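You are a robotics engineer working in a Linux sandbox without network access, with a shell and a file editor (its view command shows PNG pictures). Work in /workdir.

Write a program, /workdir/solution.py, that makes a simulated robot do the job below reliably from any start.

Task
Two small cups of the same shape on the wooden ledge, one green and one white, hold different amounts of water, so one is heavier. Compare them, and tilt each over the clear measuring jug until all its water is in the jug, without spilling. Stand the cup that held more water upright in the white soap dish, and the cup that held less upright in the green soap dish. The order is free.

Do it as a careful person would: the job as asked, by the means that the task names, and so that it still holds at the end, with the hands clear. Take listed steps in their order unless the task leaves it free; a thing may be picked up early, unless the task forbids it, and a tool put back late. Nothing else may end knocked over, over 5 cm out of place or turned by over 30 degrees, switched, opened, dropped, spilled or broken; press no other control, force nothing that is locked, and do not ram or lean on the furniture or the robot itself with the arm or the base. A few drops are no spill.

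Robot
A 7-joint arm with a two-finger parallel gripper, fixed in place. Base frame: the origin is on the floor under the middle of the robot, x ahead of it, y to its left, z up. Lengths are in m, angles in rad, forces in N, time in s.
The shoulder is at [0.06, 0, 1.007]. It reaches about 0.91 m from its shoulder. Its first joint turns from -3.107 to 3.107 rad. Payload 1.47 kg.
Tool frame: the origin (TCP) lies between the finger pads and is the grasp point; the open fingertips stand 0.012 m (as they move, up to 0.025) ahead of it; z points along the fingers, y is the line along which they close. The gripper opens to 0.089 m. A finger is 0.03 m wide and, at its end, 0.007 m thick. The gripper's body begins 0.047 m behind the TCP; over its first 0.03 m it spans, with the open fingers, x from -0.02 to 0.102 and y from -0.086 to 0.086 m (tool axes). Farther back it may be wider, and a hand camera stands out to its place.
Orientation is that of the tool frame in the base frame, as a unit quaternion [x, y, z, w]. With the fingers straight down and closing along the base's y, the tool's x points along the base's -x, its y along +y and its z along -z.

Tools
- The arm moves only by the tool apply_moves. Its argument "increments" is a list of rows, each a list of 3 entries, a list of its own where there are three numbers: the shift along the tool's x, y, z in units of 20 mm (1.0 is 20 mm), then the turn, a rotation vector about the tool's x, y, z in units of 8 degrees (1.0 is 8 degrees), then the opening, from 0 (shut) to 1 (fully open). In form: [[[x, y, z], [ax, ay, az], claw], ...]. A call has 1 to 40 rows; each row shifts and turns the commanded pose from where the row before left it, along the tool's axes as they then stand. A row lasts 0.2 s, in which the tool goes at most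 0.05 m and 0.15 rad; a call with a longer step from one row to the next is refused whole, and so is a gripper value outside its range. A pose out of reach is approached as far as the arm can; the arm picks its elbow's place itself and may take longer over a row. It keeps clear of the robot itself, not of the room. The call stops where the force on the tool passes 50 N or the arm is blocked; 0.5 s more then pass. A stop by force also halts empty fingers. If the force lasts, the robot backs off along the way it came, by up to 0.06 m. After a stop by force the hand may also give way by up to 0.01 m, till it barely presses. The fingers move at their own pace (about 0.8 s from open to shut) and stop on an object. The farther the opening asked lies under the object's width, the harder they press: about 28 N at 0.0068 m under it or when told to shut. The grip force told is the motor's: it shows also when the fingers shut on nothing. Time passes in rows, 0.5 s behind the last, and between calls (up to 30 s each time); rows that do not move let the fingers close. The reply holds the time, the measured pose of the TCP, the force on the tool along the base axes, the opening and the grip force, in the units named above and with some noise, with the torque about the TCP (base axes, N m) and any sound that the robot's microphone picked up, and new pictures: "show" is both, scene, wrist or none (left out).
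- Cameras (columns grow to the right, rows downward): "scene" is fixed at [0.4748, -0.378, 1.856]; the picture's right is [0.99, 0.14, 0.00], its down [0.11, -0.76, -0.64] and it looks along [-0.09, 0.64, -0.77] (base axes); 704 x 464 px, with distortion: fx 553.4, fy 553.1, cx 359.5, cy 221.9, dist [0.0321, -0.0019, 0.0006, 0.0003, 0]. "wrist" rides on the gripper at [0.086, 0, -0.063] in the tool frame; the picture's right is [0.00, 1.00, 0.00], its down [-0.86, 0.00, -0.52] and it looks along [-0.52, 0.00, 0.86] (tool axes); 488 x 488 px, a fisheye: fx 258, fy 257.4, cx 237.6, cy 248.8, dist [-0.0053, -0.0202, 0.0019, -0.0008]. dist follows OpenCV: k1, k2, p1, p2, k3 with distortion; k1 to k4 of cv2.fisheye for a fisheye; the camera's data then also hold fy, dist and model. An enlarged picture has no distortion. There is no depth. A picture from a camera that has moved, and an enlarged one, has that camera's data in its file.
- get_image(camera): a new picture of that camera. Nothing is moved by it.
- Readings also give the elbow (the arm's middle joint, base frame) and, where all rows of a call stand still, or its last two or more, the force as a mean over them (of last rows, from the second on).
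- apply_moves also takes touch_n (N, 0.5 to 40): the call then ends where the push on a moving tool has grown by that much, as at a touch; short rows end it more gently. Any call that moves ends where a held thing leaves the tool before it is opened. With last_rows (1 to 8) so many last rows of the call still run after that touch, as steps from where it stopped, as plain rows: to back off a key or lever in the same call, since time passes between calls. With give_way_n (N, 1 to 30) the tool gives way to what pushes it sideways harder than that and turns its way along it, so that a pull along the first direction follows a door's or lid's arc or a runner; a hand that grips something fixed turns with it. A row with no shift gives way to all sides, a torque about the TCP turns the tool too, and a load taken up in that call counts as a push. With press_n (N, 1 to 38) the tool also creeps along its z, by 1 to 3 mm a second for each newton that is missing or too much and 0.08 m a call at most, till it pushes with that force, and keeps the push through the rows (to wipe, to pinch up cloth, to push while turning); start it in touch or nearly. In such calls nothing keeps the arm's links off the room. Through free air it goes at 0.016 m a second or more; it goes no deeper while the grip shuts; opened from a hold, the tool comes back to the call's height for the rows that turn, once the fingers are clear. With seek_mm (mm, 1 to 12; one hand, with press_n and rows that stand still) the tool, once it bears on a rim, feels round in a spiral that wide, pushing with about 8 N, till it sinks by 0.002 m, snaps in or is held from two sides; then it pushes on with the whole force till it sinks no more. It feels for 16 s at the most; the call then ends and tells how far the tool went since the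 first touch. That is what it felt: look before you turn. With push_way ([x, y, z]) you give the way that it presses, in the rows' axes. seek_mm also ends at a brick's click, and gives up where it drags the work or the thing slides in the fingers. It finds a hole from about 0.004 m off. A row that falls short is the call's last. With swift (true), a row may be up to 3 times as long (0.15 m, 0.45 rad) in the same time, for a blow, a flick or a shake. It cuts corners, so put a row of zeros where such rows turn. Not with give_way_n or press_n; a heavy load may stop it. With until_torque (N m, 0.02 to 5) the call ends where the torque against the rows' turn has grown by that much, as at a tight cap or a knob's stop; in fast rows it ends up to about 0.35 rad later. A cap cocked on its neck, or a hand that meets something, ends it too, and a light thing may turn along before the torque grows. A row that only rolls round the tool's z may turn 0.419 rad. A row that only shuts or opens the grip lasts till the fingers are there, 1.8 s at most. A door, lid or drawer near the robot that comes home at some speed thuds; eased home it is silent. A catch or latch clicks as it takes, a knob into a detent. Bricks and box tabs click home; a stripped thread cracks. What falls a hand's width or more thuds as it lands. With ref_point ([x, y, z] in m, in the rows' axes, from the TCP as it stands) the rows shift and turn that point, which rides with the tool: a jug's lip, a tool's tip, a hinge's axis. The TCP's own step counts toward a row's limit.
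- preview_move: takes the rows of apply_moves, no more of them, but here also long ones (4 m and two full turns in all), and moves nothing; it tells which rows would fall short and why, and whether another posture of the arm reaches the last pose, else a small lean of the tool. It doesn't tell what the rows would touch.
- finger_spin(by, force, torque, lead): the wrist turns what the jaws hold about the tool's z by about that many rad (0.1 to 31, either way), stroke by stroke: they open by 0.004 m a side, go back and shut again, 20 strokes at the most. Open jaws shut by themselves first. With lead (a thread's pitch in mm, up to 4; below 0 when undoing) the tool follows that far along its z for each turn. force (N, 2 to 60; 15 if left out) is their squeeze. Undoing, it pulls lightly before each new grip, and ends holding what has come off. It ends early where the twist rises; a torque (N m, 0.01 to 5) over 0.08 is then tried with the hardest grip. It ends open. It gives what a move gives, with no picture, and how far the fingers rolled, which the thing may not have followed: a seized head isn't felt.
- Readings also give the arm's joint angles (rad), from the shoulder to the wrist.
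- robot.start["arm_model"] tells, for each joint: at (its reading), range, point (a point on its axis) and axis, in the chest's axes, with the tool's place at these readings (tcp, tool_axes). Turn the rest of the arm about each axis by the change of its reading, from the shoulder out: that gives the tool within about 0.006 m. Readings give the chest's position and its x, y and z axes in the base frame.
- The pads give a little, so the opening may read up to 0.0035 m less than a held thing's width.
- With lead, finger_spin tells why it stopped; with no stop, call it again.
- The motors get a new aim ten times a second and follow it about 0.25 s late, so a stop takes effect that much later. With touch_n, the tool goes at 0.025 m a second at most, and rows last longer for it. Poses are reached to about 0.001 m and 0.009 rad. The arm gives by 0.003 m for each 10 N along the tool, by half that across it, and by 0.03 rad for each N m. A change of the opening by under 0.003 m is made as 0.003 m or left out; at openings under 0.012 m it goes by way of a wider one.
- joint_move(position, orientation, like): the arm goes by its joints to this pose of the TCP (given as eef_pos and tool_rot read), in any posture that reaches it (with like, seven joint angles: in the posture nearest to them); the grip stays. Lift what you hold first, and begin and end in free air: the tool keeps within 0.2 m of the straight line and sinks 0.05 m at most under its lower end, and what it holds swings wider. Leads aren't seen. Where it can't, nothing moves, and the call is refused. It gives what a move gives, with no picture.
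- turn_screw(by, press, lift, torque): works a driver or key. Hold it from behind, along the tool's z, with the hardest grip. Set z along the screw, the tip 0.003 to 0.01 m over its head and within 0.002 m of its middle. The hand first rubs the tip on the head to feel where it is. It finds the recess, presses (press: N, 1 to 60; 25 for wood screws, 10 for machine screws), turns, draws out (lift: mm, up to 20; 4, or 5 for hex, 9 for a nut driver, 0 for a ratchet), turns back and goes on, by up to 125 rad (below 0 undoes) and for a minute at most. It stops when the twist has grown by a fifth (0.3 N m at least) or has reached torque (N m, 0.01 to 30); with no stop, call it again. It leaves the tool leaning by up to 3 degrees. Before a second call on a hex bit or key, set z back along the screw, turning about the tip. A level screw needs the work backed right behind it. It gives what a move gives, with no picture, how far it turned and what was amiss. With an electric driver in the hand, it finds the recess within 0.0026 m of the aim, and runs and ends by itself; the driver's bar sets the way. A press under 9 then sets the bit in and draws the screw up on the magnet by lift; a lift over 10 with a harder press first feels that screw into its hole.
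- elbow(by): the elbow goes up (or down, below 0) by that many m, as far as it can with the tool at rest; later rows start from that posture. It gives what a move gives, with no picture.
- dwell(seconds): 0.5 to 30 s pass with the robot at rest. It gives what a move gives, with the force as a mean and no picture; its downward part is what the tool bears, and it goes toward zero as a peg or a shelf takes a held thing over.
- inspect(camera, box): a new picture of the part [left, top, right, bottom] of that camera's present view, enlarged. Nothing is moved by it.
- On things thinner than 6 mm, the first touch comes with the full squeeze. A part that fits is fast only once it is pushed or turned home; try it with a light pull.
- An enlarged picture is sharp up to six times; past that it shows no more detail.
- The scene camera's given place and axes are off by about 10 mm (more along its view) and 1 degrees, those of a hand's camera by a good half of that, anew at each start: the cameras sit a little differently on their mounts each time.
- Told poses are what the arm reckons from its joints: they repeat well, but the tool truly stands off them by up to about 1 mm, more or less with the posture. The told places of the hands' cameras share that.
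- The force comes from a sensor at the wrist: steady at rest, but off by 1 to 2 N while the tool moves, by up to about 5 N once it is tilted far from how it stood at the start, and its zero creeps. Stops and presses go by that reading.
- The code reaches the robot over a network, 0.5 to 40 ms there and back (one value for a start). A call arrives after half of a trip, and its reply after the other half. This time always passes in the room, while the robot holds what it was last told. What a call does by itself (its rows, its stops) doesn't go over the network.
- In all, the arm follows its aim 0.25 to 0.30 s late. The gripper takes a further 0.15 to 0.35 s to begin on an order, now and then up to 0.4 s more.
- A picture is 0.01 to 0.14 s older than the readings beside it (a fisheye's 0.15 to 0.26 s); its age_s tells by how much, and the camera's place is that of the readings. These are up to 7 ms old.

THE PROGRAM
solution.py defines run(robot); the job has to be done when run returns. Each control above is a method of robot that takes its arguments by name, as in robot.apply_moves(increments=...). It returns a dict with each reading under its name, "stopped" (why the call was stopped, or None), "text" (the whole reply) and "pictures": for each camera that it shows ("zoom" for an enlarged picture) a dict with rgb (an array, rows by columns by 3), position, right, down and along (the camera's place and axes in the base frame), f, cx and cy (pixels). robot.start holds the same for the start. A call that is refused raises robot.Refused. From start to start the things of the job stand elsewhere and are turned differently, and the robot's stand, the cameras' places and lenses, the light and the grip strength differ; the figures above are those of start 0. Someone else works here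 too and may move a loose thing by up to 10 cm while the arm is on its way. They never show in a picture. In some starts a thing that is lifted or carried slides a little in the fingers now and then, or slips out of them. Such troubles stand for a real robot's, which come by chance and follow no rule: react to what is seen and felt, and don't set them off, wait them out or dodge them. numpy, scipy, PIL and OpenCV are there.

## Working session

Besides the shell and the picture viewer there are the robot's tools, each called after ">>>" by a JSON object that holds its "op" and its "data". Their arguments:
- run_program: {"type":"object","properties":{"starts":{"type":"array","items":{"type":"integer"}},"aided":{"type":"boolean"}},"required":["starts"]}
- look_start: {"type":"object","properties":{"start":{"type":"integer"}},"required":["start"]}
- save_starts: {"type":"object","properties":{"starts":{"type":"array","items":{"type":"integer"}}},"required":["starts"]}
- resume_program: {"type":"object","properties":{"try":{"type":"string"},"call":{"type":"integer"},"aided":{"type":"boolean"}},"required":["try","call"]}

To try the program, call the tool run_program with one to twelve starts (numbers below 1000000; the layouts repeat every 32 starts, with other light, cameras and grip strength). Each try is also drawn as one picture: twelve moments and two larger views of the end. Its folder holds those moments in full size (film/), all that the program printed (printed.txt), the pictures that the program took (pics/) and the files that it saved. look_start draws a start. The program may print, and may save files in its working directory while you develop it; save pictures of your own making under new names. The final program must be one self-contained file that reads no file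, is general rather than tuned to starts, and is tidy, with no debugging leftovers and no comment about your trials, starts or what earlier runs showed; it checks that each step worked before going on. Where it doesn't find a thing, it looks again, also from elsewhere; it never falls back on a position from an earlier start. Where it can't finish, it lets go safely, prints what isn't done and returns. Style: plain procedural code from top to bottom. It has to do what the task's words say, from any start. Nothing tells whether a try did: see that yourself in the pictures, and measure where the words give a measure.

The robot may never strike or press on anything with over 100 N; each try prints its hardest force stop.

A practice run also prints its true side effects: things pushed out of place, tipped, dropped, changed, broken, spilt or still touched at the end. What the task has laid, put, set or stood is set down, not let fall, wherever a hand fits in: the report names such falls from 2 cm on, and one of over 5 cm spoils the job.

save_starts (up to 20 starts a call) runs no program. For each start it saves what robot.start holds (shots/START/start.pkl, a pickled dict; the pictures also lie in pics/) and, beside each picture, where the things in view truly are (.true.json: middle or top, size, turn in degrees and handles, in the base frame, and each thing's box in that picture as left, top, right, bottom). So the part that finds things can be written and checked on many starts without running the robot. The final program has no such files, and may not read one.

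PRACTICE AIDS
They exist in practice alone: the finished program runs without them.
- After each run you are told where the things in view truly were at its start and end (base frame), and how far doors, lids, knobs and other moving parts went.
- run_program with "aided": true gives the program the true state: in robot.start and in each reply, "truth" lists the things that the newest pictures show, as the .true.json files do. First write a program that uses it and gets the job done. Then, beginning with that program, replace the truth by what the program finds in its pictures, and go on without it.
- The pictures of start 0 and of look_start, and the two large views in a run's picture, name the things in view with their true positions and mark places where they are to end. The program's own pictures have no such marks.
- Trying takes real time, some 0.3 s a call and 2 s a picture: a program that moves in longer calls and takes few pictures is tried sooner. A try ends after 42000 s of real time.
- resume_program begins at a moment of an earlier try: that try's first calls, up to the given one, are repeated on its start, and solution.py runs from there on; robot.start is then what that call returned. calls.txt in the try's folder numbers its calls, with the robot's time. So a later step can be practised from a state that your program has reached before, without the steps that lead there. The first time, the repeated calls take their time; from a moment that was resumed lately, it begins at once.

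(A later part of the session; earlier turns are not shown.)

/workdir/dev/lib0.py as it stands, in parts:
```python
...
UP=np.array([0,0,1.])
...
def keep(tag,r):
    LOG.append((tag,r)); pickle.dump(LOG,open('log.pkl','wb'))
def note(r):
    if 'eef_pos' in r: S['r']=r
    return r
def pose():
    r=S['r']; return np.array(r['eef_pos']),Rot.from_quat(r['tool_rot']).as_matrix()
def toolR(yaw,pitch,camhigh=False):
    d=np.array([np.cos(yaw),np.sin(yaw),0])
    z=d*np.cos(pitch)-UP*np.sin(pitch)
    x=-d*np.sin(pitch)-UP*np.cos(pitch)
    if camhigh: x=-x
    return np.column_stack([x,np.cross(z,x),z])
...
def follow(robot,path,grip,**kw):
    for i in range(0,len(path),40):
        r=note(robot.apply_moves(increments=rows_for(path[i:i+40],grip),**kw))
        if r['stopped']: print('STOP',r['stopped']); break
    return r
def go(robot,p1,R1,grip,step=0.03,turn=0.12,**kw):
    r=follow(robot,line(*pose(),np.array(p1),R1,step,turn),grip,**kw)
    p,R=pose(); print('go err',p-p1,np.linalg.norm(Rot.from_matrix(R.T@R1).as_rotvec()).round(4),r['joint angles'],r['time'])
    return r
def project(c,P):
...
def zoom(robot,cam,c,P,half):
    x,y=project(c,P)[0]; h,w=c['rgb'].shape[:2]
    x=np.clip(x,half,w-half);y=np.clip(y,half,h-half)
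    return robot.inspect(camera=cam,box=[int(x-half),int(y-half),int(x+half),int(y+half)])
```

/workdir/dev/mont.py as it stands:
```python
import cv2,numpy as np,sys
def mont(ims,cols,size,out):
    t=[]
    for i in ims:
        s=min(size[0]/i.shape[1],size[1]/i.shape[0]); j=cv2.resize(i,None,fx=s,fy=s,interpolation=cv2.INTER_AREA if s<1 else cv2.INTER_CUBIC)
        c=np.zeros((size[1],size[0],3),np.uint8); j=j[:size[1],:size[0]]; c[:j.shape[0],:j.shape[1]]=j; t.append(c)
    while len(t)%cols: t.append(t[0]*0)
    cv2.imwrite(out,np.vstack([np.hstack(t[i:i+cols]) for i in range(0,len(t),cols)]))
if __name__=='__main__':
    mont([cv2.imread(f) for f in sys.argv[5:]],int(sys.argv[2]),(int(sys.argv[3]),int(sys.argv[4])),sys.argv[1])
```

View /workdir/pics/b.png

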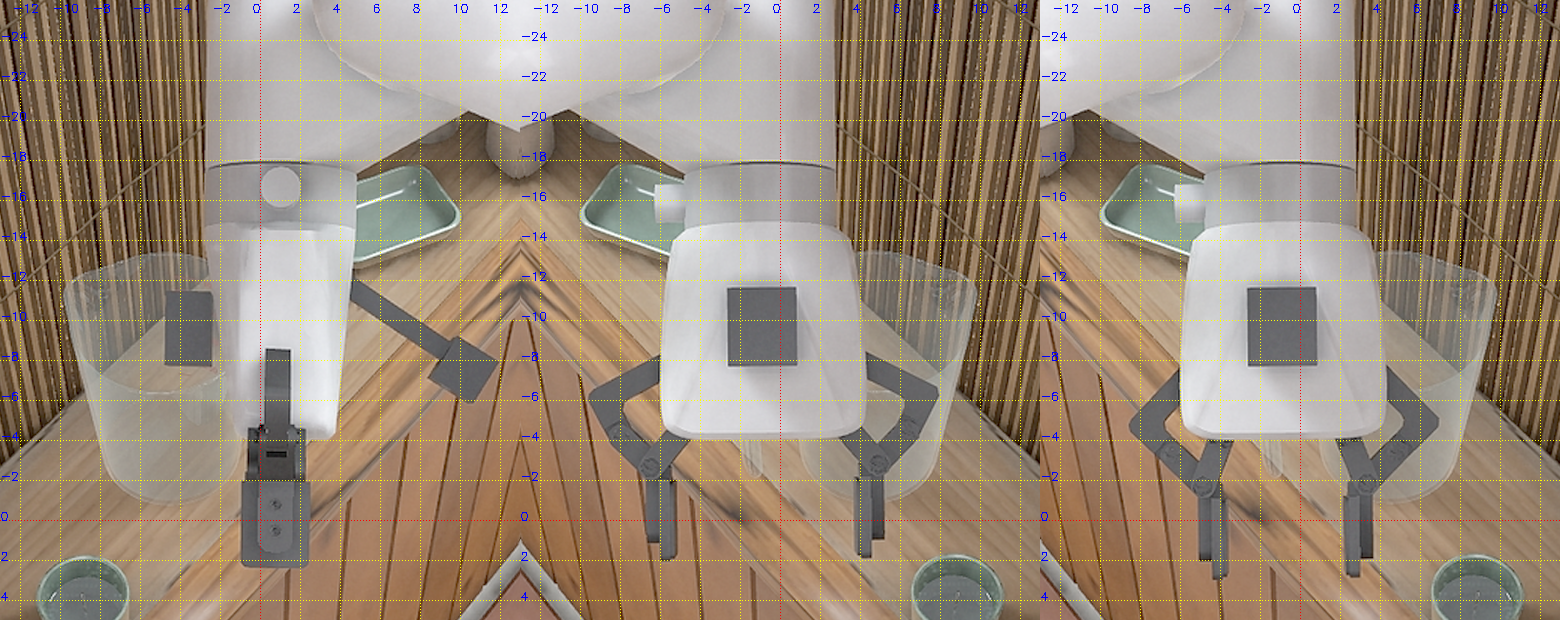

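```bash
cd /workdir; cat > dev/e2.py <<'E'
def dw(robot,tag,s=2):
    r=note(robot.dwell(seconds=s)); print('   W',tag,s,r['time'],r['mean force'],r['torque']); return r
def grip(robot,g,**kw):
    return note(robot.apply_moves(increments=[[[0,0,0],[0,0,0],g]],**kw))
def run(robot):
    note(robot.start); T=robot.start['truth']
    sc=robot.start['pictures']['scene']
    cups=[np.array(t['centre'][:2]+[0.93]) for t in T if t['name']=='candle cup']
    dishes=[np.array(t['centre'][:2]+[0.93]) for t in T if t['name']=='soap dish']
    J=[t for t in T if 'jug' in t['name']][0]; y=np.radians(J['yaw'])
    jug=np.array(J['centre'][:2]+[0.93])-0.015*np.array([np.cos(y),np.sin(y),0])
    a=np.radians(45 if jug[1]>0 else -45); n=np.array([np.cos(a),np.sin(a),0]);u=np.cross(UP,n)
    p,R=pose(); az=np.arctan2(p[1],p[0]-0.06)
    r=note(robot.joint_move(position=list(p),orientation=list(Rot.from_matrix(toolR(a,np.radians(90),True)).as_quat()),like=[az,-0.25,0,1.17,0,2.2,0])); print(r['text'])
    pit=np.radians(55)
    R=toolR(a,pit,True)
    for nm,P in (('cw',cups[1]),('j',jug),('cg',cups[0])):
        keep('w'+nm,go(robot,P+UP*0.2-n*0.04,R,1,show='wrist'))
    for i,c in enumerate(cups):
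        R=toolR(a,pit,True)
        go(robot,c+UP*0.2-n*0.04,R,1)
        G=c+UP*0.043
        r=go(robot,G-R[:,2]*0.06,R,1,show='wrist');keep('pre',r)
        keep('prez',zoom(robot,'wrist',r['pictures']['wrist'],c+UP*0.04,70))
        keep('at',go(robot,G,R,1,step=0.01,show='wrist'))
        for k in range(2):
            dw(robot,'open');dw(robot,'open')
            grip(robot,0.5)
            go(robot,G+UP*0.01,R,0.5,step=0.003)
            dw(robot,'held');dw(robot,'held');dw(robot,'held',5)
            go(robot,G+UP*0.0005,R,0.5,step=0.003)
            dw(robot,'down')
            grip(robot,1)
        dw(robot,'open');dw(robot,'open')
        grip(robot,0.5)
        keep('lift',go(robot,G+UP*0.17,R,0.5,step=0.015,show='wrist'))
        dw(robot,'high')
        sg=1 if i==0 else -1
        R0=toolR(a+sg*np.radians(55),pit,True); t=sg*u
        lip=jug+UP*(0.145+0.07)-t*0.01
        off=-(t*0.03+UP*0.01)
        keep('over',go(robot,lip+off,R0,0.5,step=0.015,turn=0.06,show='both'))
        dw(robot,'over')
        last=0
        for th in (30,50,70,85,100,0):
            path=[]
            for q in np.linspace(last,th,int(abs(th-last)/(2 if th else 5))+1)[1:]:
                Q=Rot.from_rotvec(np.cross(UP,t)*np.radians(q)).as_matrix()
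                path.append((lip-UP*0.04*min(1,q/80)+Q@off,Q@R0))
            r=follow(robot,path,0.5,show='both'); keep('pour',r); last=th
            print(th,r['joint angles'],r['text'].split('\n')[-1],[x for x in r['truth'] if 'cup' in x['name'] and x['centre'][2]>1])
            if th: keep('pourz',zoom(robot,'scene',sc,jug+UP*0.12,80))
            dw(robot,'tilt',1)
        dw(robot,'empty')
        d=dishes[i]
        keep('overdish',go(robot,d+UP*0.21,R,0.5,show='wrist'))
        dw(robot,'empty')
        keep('overdish',go(robot,d+UP*0.08,R,0.5,show='wrist'))
        r=go(robot,d+UP*0.04,R,0.5,step=0.003,touch_n=3,show='wrist'); keep('indish',r);print(r['text'])
        grip(robot,0.8)
        r=go(robot,d+UP*0.2-n*0.04,R,0.8,show='both');keep('after',r); print(r['truth'])
E
cat dev/lib0.py dev/e2.py > solution.py
```

```text
(no output)
```

>>> {"op": "run_program", "data": {"starts": [0], "aided": true}}

```text
start 0: the program ran to its end; ended at 234 s after 114 calls; force stops 0; side effects: something was spilt; picture: runs/003_start0/film.png
truly, at the start (base frame, m): candle cup middle [0.53, 0.132, 0.956], turned 104.0 degrees; measuring jug middle [0.45, 0.268, 1.002], turned -147.0 degrees; soap dish middle [0.643, 0.064, 0.941], turned 45.0 degrees; candle cup middle [0.368, 0.384, 0.956], turned 162.0 degrees; soap dish middle [0.275, 0.472, 0.941], turned 161.0 degrees; toilet roll middle [0.127, 0.52, 1.172], turned -25.0 degrees; toilet roll middle [0.13, 0.547, 1.075], turned 25.0 degrees; air freshener can middle [0.219, 0.593, 1.075], turned 105.0 degrees
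truly, at the end (base frame, m): candle cup middle [0.642, 0.064, 0.96], turned 106.0 degrees; measuring jug middle [0.45, 0.268, 1.002], turned -147.0 degrees; soap dish middle [0.643, 0.065, 0.941], turned 45.0 degrees; candle cup middle [0.275, 0.472, 0.96], turned 160.0 degrees; soap dish middle [0.275, 0.472, 0.941], turned 161.0 degrees; toilet roll middle [0.127, 0.52, 1.172], turned -25.0 degrees; air freshener can middle [0.219, 0.593, 1.075], turned 105.0 degrees; toilet roll middle [0.13, 0.547, 1.075], turned 25.0 degrees; toilet roll middle [0.117, 0.552, 0.978], turned -15.0 degrees; tall pillar candle middle [0.137, 0.667, 1.025], turned 45.0 degrees; white hand towel middle [-0.092, 0.65, 1.317], its own corners [[-0.137, 0.597, 1.156], [-0.118, 0.605, 0.986], [-0.145, 0.728, 1.305], [-0.087, 0.65, 1.695]], 10% lying open
.155, 0.452, 2.391, -0.457, 0.353, 0.78] 231.2
time: 231.2
eef_pos: [0.2749, 0.4723, 0.9779]
tool_rot: [0.881, 0.366, 0.277, -0.116]
contact_force: [-0.5, -0.1, 0.7]
torque: [0.0, 0.0, -0.01]
opening: 0.0556
grip_force: 27.2
joint angles: [0.712, -0.155, 0.452, 2.391, -0.457, 0.353, 0.78]
elbow: [0.0458, 0.018, 1.304]
joints allow a turn about the tool's z of: [2.967, -4.014]
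chest position: [-0.0, 0.0001, 1.0069]
chest axes: [[1.0, 0.0, 0.0], [0.0, 1.0, 0.0], [0.0, 0.0, 1.0]]
stopped in row 14: the force on the tool changed by as much as was asked; the commanded pose now lies on the row's line, as far along as the tool got
go err [-0.0012 -0.     -0.0004] 0.0069 [0.85, -0.419, 0.354, 2.19, -0.148, 0.796, 0.51] 234.1
[{'name': 'candle cup', 'centre': [0.642, 0.064, 0.96], 'size': [0.06, 0.06, 0.053], 'yaw': 106.0, 'tilt': 0, 'foot_top_z': [0.934, 0.987]}, {'name': 'measuring jug', 'centre': [0.45, 0.268, 1.002], 'size': [0.173, 0.12, 0.145], 'yaw': -147.0, 'tilt': 0, 'foot_top_z': [0.93, 1.075], 'handles': [[0.383, 0.224, 1.01]]}, {'name': 'soap dish', 'centre': [0.643, 0.065, 0.941], 'size': [0.11, 0.078, 0.022], 'yaw': 45.0, 'tilt': 0, 'foot_top_z': [0.93, 0.952]}, {'name': 'candle cup', 'centre': [0.275, 0.472, 0.96], 'size': [0.06, 0.06, 0.053], 'yaw': 160.0, 'tilt': 0, 'foot_top_z': [0.934, 0.987]}, {'name': 'soap dish', 'centre': [0.275, 0.472, 0.941], 'size': [0.11, 0.078, 0.022], 'yaw': 161.0, 'tilt': 0, 'foot_top_z': [0.93, 0.952]}, {'name': 'toilet roll', 'centre': [0.127, 0.52, 1.172], 'size': [0.112, 0.112, 0.097], 'yaw': -25.0, 'tilt': 0, 'foot_top_z': [1.124, 1.221]}, {'name': 'air freshener can', 'centre': [0.219, 0.593, 1.075], 'size': [0.06, 0.06, 0.29], 'yaw': 105.0, 'tilt': 0, 'foot_top_z': [0.93, 1.22]}, {'name': 'toilet roll', 'centre': [0.13, 0.547, 1.075], 'size': [0.112, 0.112, 0.097], 'yaw': 25.0, 'tilt': 0, 'foot_top_z': [1.027, 1.124]}, {'name': 'toilet roll', 'centre': [0.117, 0.552, 0.978], 'size': [0.112, 0.112, 0.097], 'yaw': -15.0, 'tilt': 0, 'foot_top_z': [0.93, 1.027]}, {'name': 'tall pillar candle', 'centre': [0.137, 0.667, 1.025], 'size': [0.06, 0.06, 0.19], 'yaw': 45.0, 'tilt': 0, 'foot_top_z': [0.93, 1.12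]}, {'name': 'white hand towel', 'centre': [-0.092, 0.65, 1.317], 'corners': [[-0.145, 0.728, 1.305], [-0.105, 0.541, 1.102], [-0.017, 0.601, 1.2], [-0.085, 0.748, 1.106]], 'top_z': 1.695, 'own_corners': [[-0.137, 0.597, 1.156], [-0.118, 0.605, 0.986], [-0.145, 0.728, 1.305], [-0.087, 0.65, 1.695]], 'lies_open': 0.1}]
```

```bash
cd /workdir; grep -E "^   W|^go|^[0-9]+ |STOP|sound|heard" runs/003_start0/printed.txt | sed -e "s/chest axes.*1.0\]\]//; s/'name': 'candle cup', //; s/'size': .0.06, 0.06, 0.053., //" | cut -c1-170
cd dev; python3 -c "
from mont import *
import pickle
L=pickle.load(open('../runs/003_start0/log.pkl','rb'))
g=lambda ts,c:[r['pictures'][c]['rgb'][...,::-1] for t,r in L if t in ts]
mont(g(['pour'],'wrist'),6,(330,330),'../pics/a.png')
mont(g(['pourz'],'zoom'),5,(400,262),'../pics/b.png')
"
```

```text
go err [-0.0003 -0.      0.0002] 0.0031 [0.77, -0.532, 0.136, 2.313, -0.003, 0.749, 0.127] 5.9
go err [ 0.0008  0.     -0.0004] 0.0027 [0.777, -0.543, -0.201, 2.314, 0.028, 0.761, -0.229] 7.5
go err [-0.0006  0.0008  0.0004] 0.0054 [0.75, -0.541, -0.534, 2.227, 0.075, 0.866, -0.611] 9.2
go err [ 0.0006 -0.0012  0.0005] 0.01 [0.744, -0.532, -0.527, 2.218, 0.066, 0.873, -0.6] 10.1
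go err [-0.0004  0.0011 -0.0011] 0.0039 [0.822, -0.483, -0.649, 2.478, 0.122, 0.553, -0.716] 11.4
go err [ 0.0002 -0.0005 -0.    ] 0.0015 [1.005, -0.309, -0.787, 2.471, 0.298, 0.391, -0.846] 13.3
   W open 2 15.8 [-0.17, -0.46, -0.26] [0.05, -0.05, 0.0]
   W open 2 18.4 [-0.19, -0.47, -0.25] [0.07, -0.03, 0.02]
go err [ 0.      0.0009 -0.    ] 0.0039 [0.983, -0.325, -0.763, 2.457, 0.276, 0.419, -0.822] 21.0
   W held 2 23.6 [-0.14, -0.14, -1.19] [0.02, -0.02, 0.01]
   W held 2 26.1 [-0.12, -0.14, -1.18] [0.01, -0.02, 0.0]
   W held 5 31.6 [-0.09, -0.16, -1.26] [0.02, -0.03, 0.0]
go err [-0.0002  0.0004  0.0004] 0.0039 [1.005, -0.311, -0.785, 2.47, 0.302, 0.394, -0.85] 32.9
   W down 2 35.5 [-0.24, 0.02, -1.18] [-0.01, -0.03, -0.01]
   W open 2 39.3 [-0.27, 0.02, -0.16] [0.0, -0.04, -0.01]
   W open 2 41.8 [-0.26, 0.0, -0.15] [0.0, -0.01, 0.01]
go err [-0.0003 -0.0002 -0.    ] 0.0043 [0.969, -0.323, -0.75, 2.459, 0.264, 0.419, -0.81] 44.8
   W held 2 47.4 [-0.2, -0.25, -1.56] [0.06, -0.03, 0.02]
   W held 2 49.9 [-0.19, -0.26, -1.58] [0.06, -0.04, 0.02]
   W held 5 55.4 [-0.21, -0.27, -1.6] [0.05, -0.05, 0.01]
go err [ 0.     -0.0002  0.0007] 0.0039 [1.002, -0.311, -0.784, 2.47, 0.304, 0.396, -0.852] 56.7
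   W down 2 59.2 [0.07, 0.72, 1.33] [-0.01, 0.04, 0.03]
   W open 2 62.9 [-0.48, 0.0, -0.09] [-0.01, -0.06, -0.03]
   W open 2 65.4 [-0.48, 0.03, -0.1] [-0.02, -0.06, -0.03]
go err [-0.0008  0.0001  0.0001] 0.0035 [0.824, -0.419, -0.56, 2.107, 0.11, 0.864, -0.588] 69.7
   W high 2 72.2 [-0.37, -0.07, -1.1] [0.0, -0.04, -0.01]
go err [ 0.0009 -0.0008  0.0001] 0.0069 [1.248, -0.063, -0.963, 1.73, 0.562, 1.4, -1.55] 76.0
   W over 2 78.5 [-0.32, -0.35, -1.15] [0.04, -0.05, -0.06]
30 [1.22, -0.237, -0.646, 1.857, -0.075, 1.148, -1.25]  [{'centre': [0.497, 0.241, 1.123], 'yaw': 164.0, 'tilt': 30, 'foot_top_z': [1.08, 1.166]}]
   W tilt 1 83.6 [-0.23, -0.06, -1.39] [0.03, -0.04, -0.01]
50 [1.216, -0.274, -0.489, 1.948, -0.496, 1.108, -1.023]  [{'centre': [0.498, 0.24, 1.126], 'yaw': 172.0, 'tilt': 50, 'foot_top_z': [1.078, 1.174]}]
   W tilt 1 87.8 [-0.17, -0.15, -1.52] [0.03, -0.04, 0.02]
70 [1.178, -0.271, -0.319, 2.046, -0.871, 1.143, -0.81]  [{'centre': [0.494, 0.243, 1.129], 'yaw': -170.0, 'tilt': 70, 'foot_top_z': [1.083, 1.176]}]
   W tilt 1 91.9 [0.19, 0.05, -0.94] [0.0, 0.02, 0.03]
85 [1.169, -0.237, -0.215, 2.105, -1.115, 1.232, -0.674]  [{'centre': [0.49, 0.248, 1.133], 'yaw': -145.0, 'tilt': 85, 'foot_top_z': [1.091, 1.175]}]
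   W tilt 1 95.4 [0.07, -0.16, -1.36] [-0.02, -0.04, 0.05]
100 [1.171, -0.18, -0.133, 2.15, -1.321, 1.365, -0.571]  [{'centre': [0.485, 0.254, 1.14], 'yaw': -116.0, 'tilt': 100, 'foot_top_z': [1.096, 1.183]}]
   W tilt 1 99.1 [0.37, -0.18, -1.42] [-0.04, -0.05, 0.04]
0 [1.244, -0.058, -0.963, 1.724, 0.564, 1.407, -1.545]  [{'centre': [0.491, 0.247, 1.118], 'yaw': 160.0, 'tilt': 0, 'foot_top_z': [1.092, 1.145]}]
   W tilt 1 105.2 [-0.15, -0.21, -0.68] [0.03, -0.03, -0.04]
   W empty 2 107.7 [-0.14, -0.2, -0.67] [0.01, -0.03, -0.03]
go err [ 0.0001 -0.0005 -0.0011] 0.0038 [0.981, 0.08, -1.065, 1.689, 0.604, 1.059, -1.061] 109.9
   W empty 2 112.5 [-0.37, -0.08, -0.54] [0.0, -0.04, -0.02]
go err [-0.0003  0.0003 -0.0004] 0.0031 [0.976, 0.183, -1.042, 1.958, 0.852, 0.822, -1.325] 114.0
STOP stopped in row 14: the force on the tool changed by as much as was asked; the commanded pose now lies on the row's line, as far along as the tool got
go err [-0.0005 -0.0005  0.0079] 0.0045 [0.963, 0.248, -1.037, 1.993, 0.963, 0.801, -1.421] 117.3
go err [-0.0007 -0.      0.0004] 0.0046 [1.021, -0.119, -1.054, 1.829, 0.405, 0.984, -0.997] 120.4
go err [-0.0001 -0.0018 -0.0007] 0.0072 [0.845, -0.536, 0.072, 2.323, -0.061, 0.742, 0.168] 124.0
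go err [0.0001 0.0004 0.0003] 0.005 [0.834, -0.442, 0.082, 2.56, -0.103, 0.414, 0.216] 125.3
go err [0.0003 0.0007 0.0001] 0.0067 [0.77, -0.234, 0.126, 2.531, -0.173, 0.243, 0.269] 127.1
   W open 2 129.7 [-0.26, -0.49, 0.05] [0.04, -0.03, 0.01]
   W open 2 132.2 [-0.24, -0.49, 0.04] [0.05, -0.02, 0.02]
go err [-0.0004  0.0003 -0.0001] 0.0019 [0.787, -0.255, 0.112, 2.524, -0.145, 0.265, 0.246] 134.8
   W held 2 137.4 [-0.34, -0.22, -0.82] [0.01, -0.05, -0.02]
   W held 2 139.9 [-0.37, -0.2, -0.84] [0.0, -0.05, -0.02]
   W held 5 145.4 [-0.35, -0.19, -0.83] [0.01, -0.03, 0.0]
go err [ 0.0002 -0.0004  0.    ] 0.0019 [0.775, -0.237, 0.119, 2.538, -0.157, 0.236, 0.257] 146.8
   W down 2 149.3 [-0.28, -0.34, -0.96] [0.06, -0.04, 0.01]
   W open 2 153.1 [-0.31, -0.32, -0.12] [0.04, -0.03, 0.0]
   W open 2 155.7 [-0.31, -0.29, -0.1] [0.05, -0.03, 0.02]
go err [ 0.     -0.0003  0.0003] 0.0019 [0.785, -0.257, 0.112, 2.524, -0.141, 0.267, 0.243] 158.3
   W held 2 160.8 [-0.38, -0.25, -0.87] [0.01, -0.04, -0.02]
   W held 2 163.4 [-0.37, -0.25, -0.87] [0.04, -0.05, -0.01]
   W held 5 168.9 [-0.39, -0.25, -0.85] [0.02, -0.06, -0.01]
go err [0.0001 0.0002 0.0002] 0.0027 [0.773, -0.237, 0.122, 2.536, -0.159, 0.236, 0.258] 170.2
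   W down 2 172.8 [-0.24, -0.59, -0.03] [0.06, -0.05, 0.0]
   W open 2 176.6 [-0.51, -0.48, -0.07] [0.07, -0.08, 0.0]
   W open 2 179.1 [-0.51, -0.46, -0.1] [0.07, -0.06, 0.01]
go err [ 0.0004  0.0007 -0.0005] 0.0111 [0.815, -0.38, 0.089, 2.157, -0.052, 0.768, 0.15] 183.4
   W high 2 186.0 [-0.16, -0.31, -0.75] [0.04, -0.02, 0.01]
go err [-0.001   0.0002  0.0013] 0.0076 [0.485, -0.264, 0.368, 1.986, -0.48, 1.117, 1.185] 189.9
   W over 2 192.4 [0.15, -0.03, -1.28] [-0.01, -0.01, 0.02]
30 [0.515, -0.246, 0.126, 1.923, 0.096, 1.127, 0.88]  [{'centre': [0.428, 0.31, 1.121], 'yaw': 102.0, 'tilt': 30, 'foot_top_z': [1.078, 1.165]}]
   W tilt 1 197.6 [-0.35, -0.09, -0.82] [0.01, -0.07, -0.01]
50 [0.504, -0.188, -0.01, 1.876, 0.44, 1.239, 0.723]  [{'centre': [0.428, 0.312, 1.126], 'yaw': 93.0, 'tilt': 50, 'foot_top_z': [1.077, 1.174]}]
   W tilt 1 201.8 [-0.16, 0.04, -0.94] [-0.02, -0.04, -0.03]
70 [0.459, -0.093, -0.134, 1.843, 0.763, 1.417, 0.579]  [{'centre': [0.431, 0.308, 1.129], 'yaw': 76.0, 'tilt': 70, 'foot_top_z': [1.081, 1.176]}]
   W tilt 1 205.9 [-0.23, -0.17, -1.16] [0.04, -0.03, -0.05]
85 [0.412, -0.003, -0.199, 1.833, 0.972, 1.574, 0.518]  [{'centre': [0.434, 0.304, 1.132], 'yaw': 54.0, 'tilt': 85, 'foot_top_z': [1.089, 1.175]}]
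   W tilt 1 209.5 [-0.72, -0.14, -1.11] [0.03, -0.06, -0.13]
100 [0.354, 0.087, -0.237, 1.847, 1.173, 1.735, 0.48]  [{'centre': [0.44, 0.298, 1.139], 'yaw': 28.0, 'tilt': 100, 'foot_top_z': [1.094, 1.183]}]
   W tilt 1 213.0 [-0.73, -0.23, -1.01] [0.02, -0.03, -0.16]
0 [0.51, -0.269, 0.339, 1.997, -0.475, 1.1, 1.18]  [{'centre': [0.434, 0.304, 1.118], 'yaw': 105.0, 'tilt': 0, 'foot_top_z': [1.091, 1.145]}]
   W tilt 1 219.1 [-0.14, -0.24, -1.0] [0.02, -0.04, 0.04]
   W empty 2 221.7 [-0.14, -0.23, -0.95] [0.03, -0.04, 0.05]
go err [ 0.      0.0008 -0.0008] 0.0038 [0.833, -0.284, 0.346, 2.056, -0.192, 0.799, 0.506] 223.8
   W empty 2 226.3 [-0.06, -0.22, -0.91] [0.04, -0.03, 0.01]
go err [ 0.0004 -0.0006 -0.0003] 0.0048 [0.759, -0.206, 0.414, 2.347, -0.344, 0.44, 0.672] 227.9
STOP stopped in row 14: the force on the tool changed by as much as was asked; the commanded pose now lies on the row's line, as far along as the tool got
go err [-0.0001  0.0003  0.0079] 0.0032 [0.712, -0.155, 0.452, 2.391, -0.457, 0.353, 0.78] 231.2
go err [-0.0012 -0.     -0.0004] 0.0069 [0.85, -0.419, 0.354, 2.19, -0.148, 0.796, 0.51] 234.1
```

View /workdir/pics/a.png

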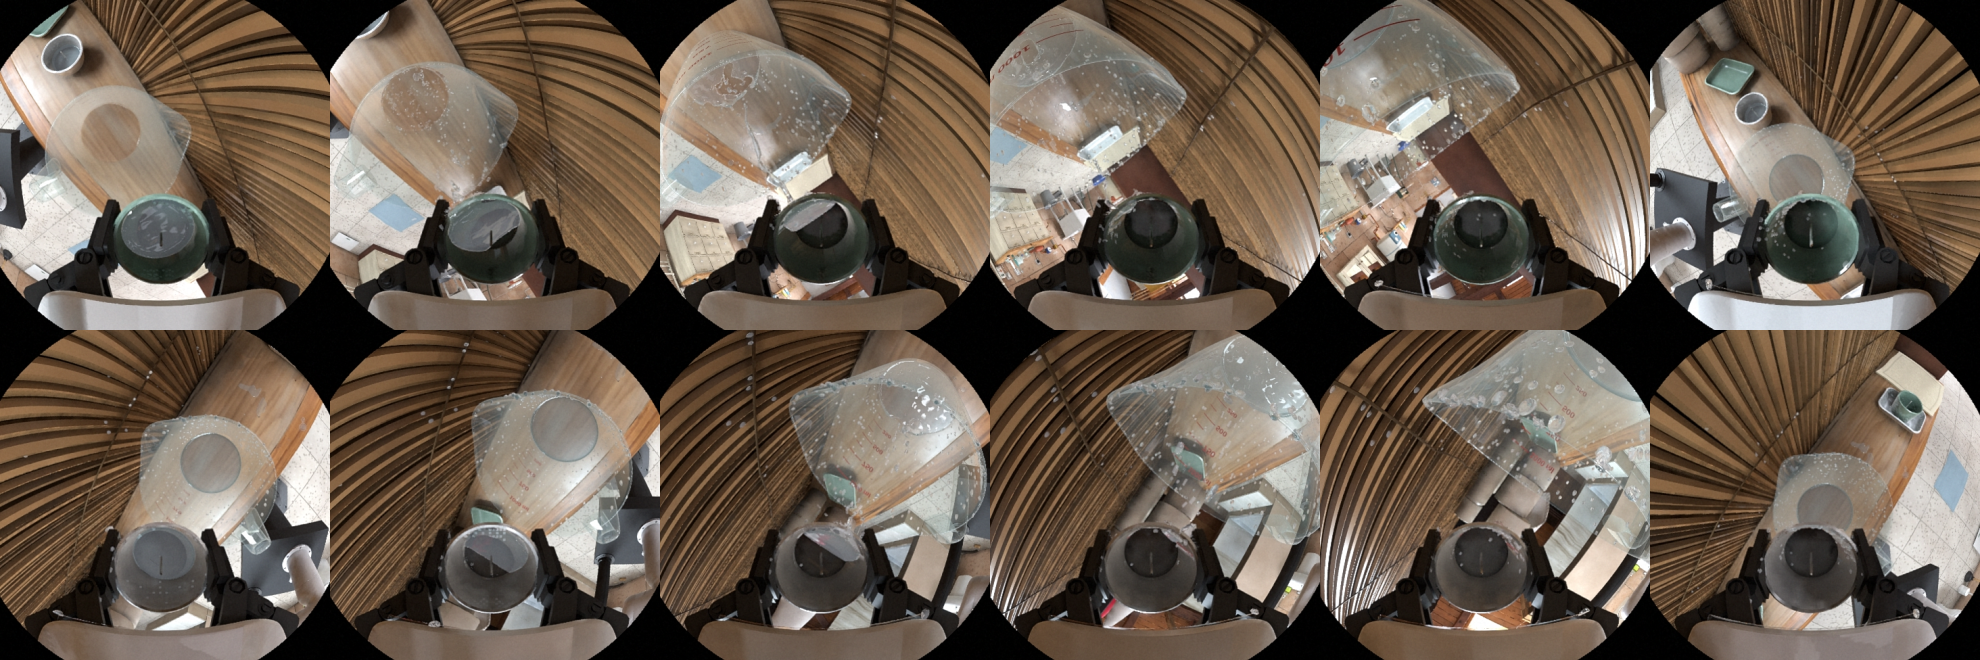

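View /workdir/pics/b.png

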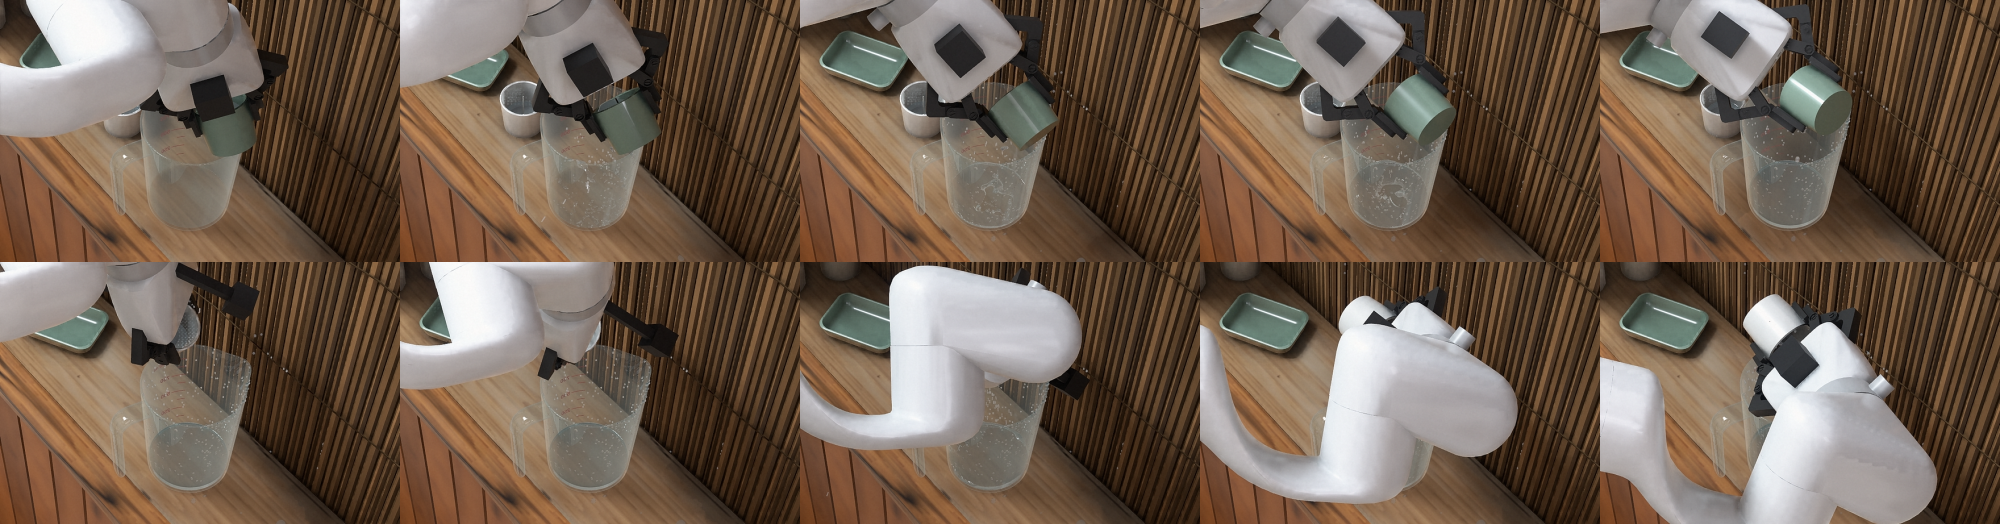

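```bash
cd /workdir/dev; python3 -c "
from mont import *
import pickle
L=pickle.load(open('../runs/003_start0/log.pkl','rb'))
g=lambda ts,c:[r['pictures'][c]['rgb'][...,::-1] for t,r in L if t in ts]
z=g(['pourz'],'zoom')
mont([z[1][:,120:600],z[2][:,120:600],g(['after'],'wrist')[0],g(['after'],'wrist')[1]]+g(['prez'],'zoom'),3,(520,500),'../pics/a.png')
for t,r in L:
    if t=='pour': print([l for l in r['text'].split('\n') if not any(l.startswith(k) for k in ('time','eef','tool','contact','torque','open','grip','joint','elbow','chest','truth'))], r.keys() if r['time']<83 else '')
"
```

```text
[] dict_keys(['stopped', 'text', 'time', 'eef_pos', 'tool_rot', 'contact_force', 'torque', 'opening', 'grip_force', 'joint angles', 'elbow', "joints allow a turn about the tool's z of", 'chest position', 'chest axes', 'truth', 'pictures'])
[] 
[] 
[] 
[] 
[] 
[] 
[] 
[] 
[] 
[] 
[] 
```

View /workdir/pics/a.png

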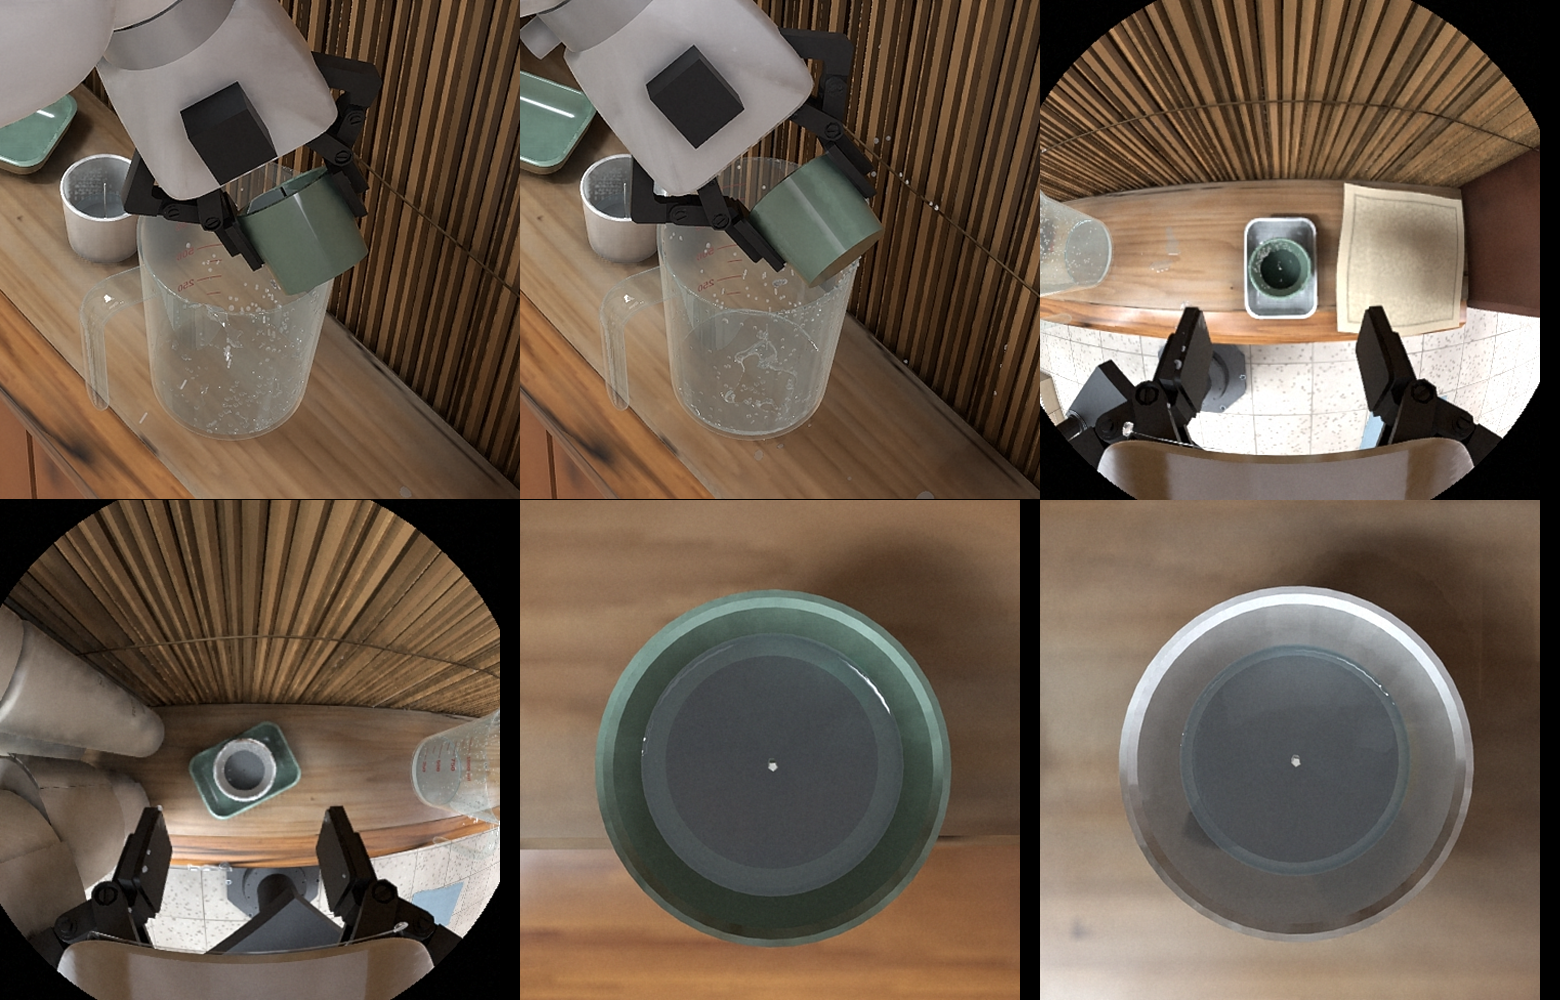

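```bash
cd /workdir/dev; cat > g2.py <<'E'
exec(open('lib0.py').read())
from mont import *
ims=[]
y=np.radians(-147); h=np.array([np.cos(y),np.sin(y),0]); s=np.cross(UP,h)
for run in ('002','003'):
    L=pickle.load(open(f'../runs/{run}_start0/log.pkl','rb'))
    c=[r for t,r in L if t=='wj'][0]['pictures']['wrist']; print(c['position'])
    for H in (0.0,0.145):
        a,b=np.meshgrid(np.arange(-0.10,0.10,0.0003),np.arange(-0.08,0.08,0.0003))
        P=np.array([0.45,0.268,0.93+H])+a.reshape(-1,1)*h+b.reshape(-1,1)*s
        uv=project(c,P).astype(np.float32).reshape(*a.shape,2)
        im=cv2.remap(c['rgb'],uv[...,0],uv[...,1],cv2.INTER_CUBIC)[...,::-1].copy()
        for k in range(-8,10,2):
            x=int((k/100+0.1)/0.0003); im[::6,x]=(0,255,255) if k else (0,0,255); cv2.putText(im,str(k),(x-8,12),0,0.4,(255,0,0))
        for k in range(-6,8,2):
            yy=int((k/100+0.08)/0.0003); im[yy,::6]=(0,255,255) if k else (0,0,255); cv2.putText(im,str(k),(0,yy),0,0.4,(255,0,0))
        ims.append(im)
mont(ims,2,(667,534),'../pics/b.png')
E
python3 g2.py
```

```text
[0.3979 0.2168 1.1983]
[0.4594 0.2715 1.2318]
```

View /workdir/pics/b.png

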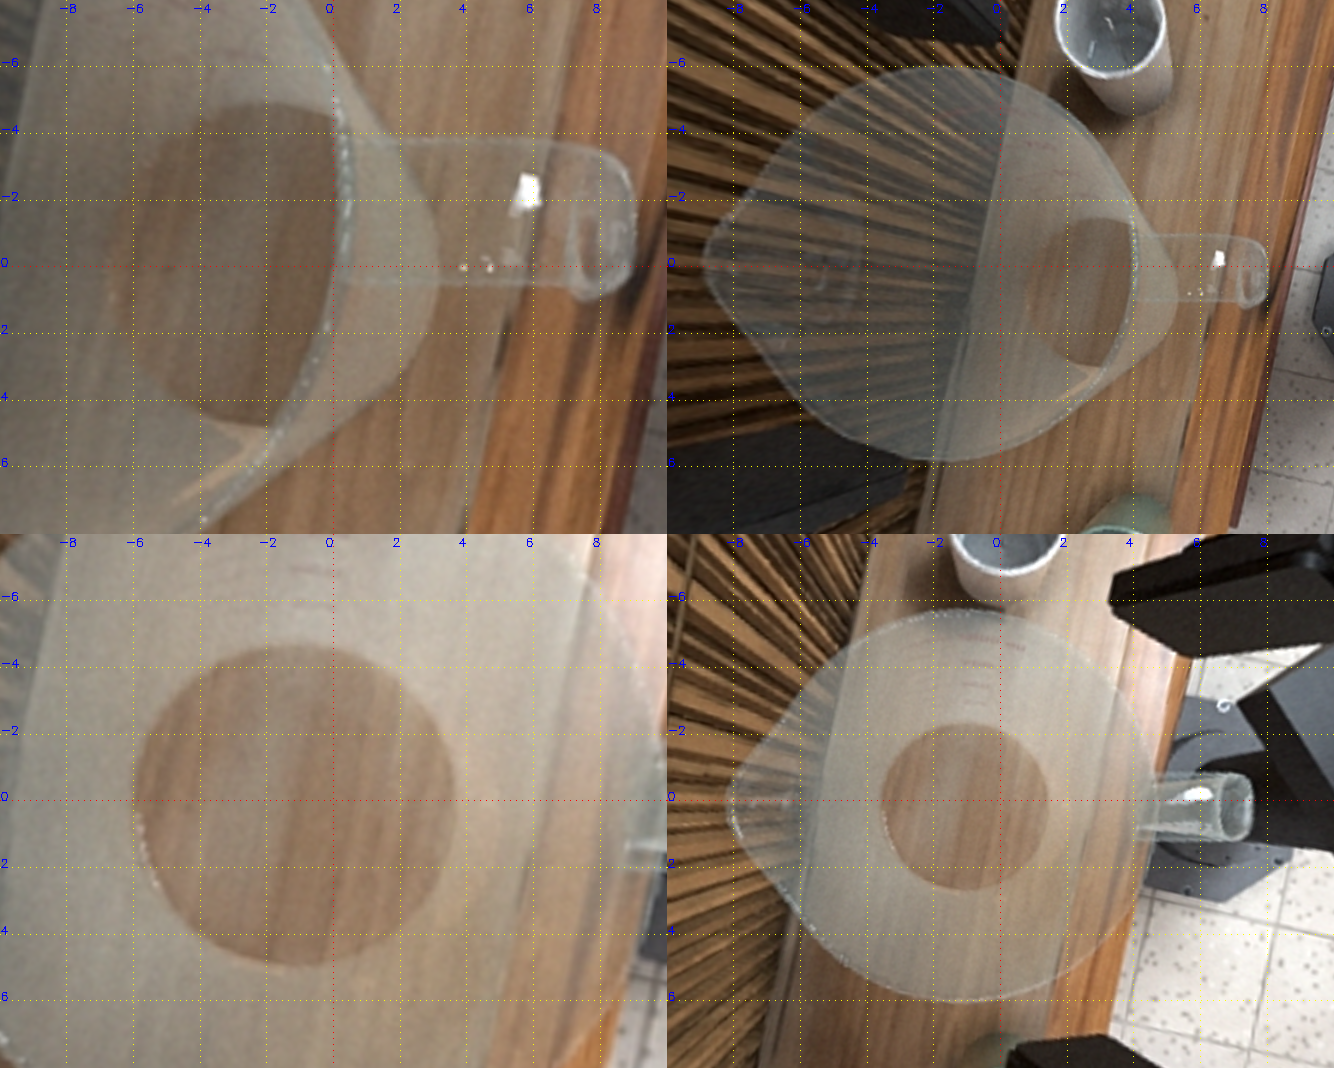

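```bash
cd /workdir; cat > dev/e3.py <<'E'
def grip(robot,g,**kw):
    return note(robot.apply_moves(increments=[[[0,0,0],[0,0,0],g]],**kw))
VAR={0:(180,0.018,2,True),32:(180,0.018,2,False),64:(180,0.018,5,False),96:(160,0.018,2,False),128:(180,0.018,0.8,False)}
def run(robot):
    psi,ahead,rate,film=VAR[int(os.getcwd().split('start')[-1])]
    note(robot.start); T=robot.start['truth']
    sc=robot.start['pictures']['scene']
    cups=[np.array(t['centre'][:2]+[0.93]) for t in T if t['name']=='candle cup']
    dishes=[np.array(t['centre'][:2]+[0.93]) for t in T if t['name']=='soap dish']
    J=[t for t in T if 'jug' in t['name']][0]; y=np.radians(J['yaw'])
    jug=np.array(J['centre'][:2]+[0.93])-0.0145*np.array([np.cos(y),np.sin(y),0])
    a=np.radians(45 if jug[1]>0 else -45); n=np.array([np.cos(a),np.sin(a),0]);u=np.cross(UP,n)
    p,R=pose(); az=np.arctan2(p[1],p[0]-0.06)
    r=note(robot.joint_move(position=list(p),orientation=list(Rot.from_matrix(toolR(a,np.radians(90),True)).as_quat()),like=[az,-0.25,0,1.17,0,2.2,0]))
    pit=np.radians(55)
    R=toolR(a,pit,True)
    for i,c in enumerate(cups):
        go(robot,c+UP*0.2-n*0.04,R,1)
        G=c+UP*0.043
        r=go(robot,G-R[:,2]*0.06,R,1,show='wrist');keep('pre',r)
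        keep('prez',zoom(robot,'wrist',r['pictures']['wrist'],c+UP*0.04,70))
        go(robot,G,R,1,step=0.01)
        grip(robot,0.5)
        go(robot,G+UP*0.17,R,0.5,step=0.01)
        sg=1 if i==0 else -1
        R0=toolR(a+sg*np.radians(psi-90),pit,True); t=sg*u
        lip=jug+UP*(0.145+0.07)+t*ahead-n*0.008
        off=-(t*0.03+UP*0.01)
        keep('over',go(robot,lip+off,R0,0.5,step=0.01,turn=0.06,show='wrist'))
        last=0
        for th in ((35,42,50,58,66,74,82,90,100,0) if film else (100,0)):
            path=[]
            for q in np.linspace(last,th,int(abs(th-last)/(rate if th else 5))+1)[1:]:
                Q=Rot.from_rotvec(np.cross(UP,t)*np.radians(q)).as_matrix()
                path.append((lip-UP*np.interp(q,[0,35,80,100],[0,0.04,0.05,0.04])+Q@off,Q@R0))
            r=follow(robot,path,0.5); last=th
            if th: keep('pourz',zoom(robot,'scene',sc,jug+UP*0.1,70))
            if th==100: robot.dwell(seconds=2)
        d=dishes[i]
        go(robot,d+UP*0.21,R,0.5)
        go(robot,d+UP*0.07,R,0.5)
        r=go(robot,d+UP*0.04,R,0.5,step=0.003,touch_n=3)
        grip(robot,0.8)
        go(robot,d+UP*0.2-n*0.04,R,0.8)
        r=go(robot,jug+UP*0.25-n*0.04,R,0.8,show='wrist')
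        keep('after',zoom(robot,'wrist',r['pictures']['wrist'],jug,100))
E
cat dev/lib0.py dev/e3.py > solution.py; sed -i 's/p,R=pose(); print(.go err.*$/pass/' solution.py
```

```text
(no output)
```

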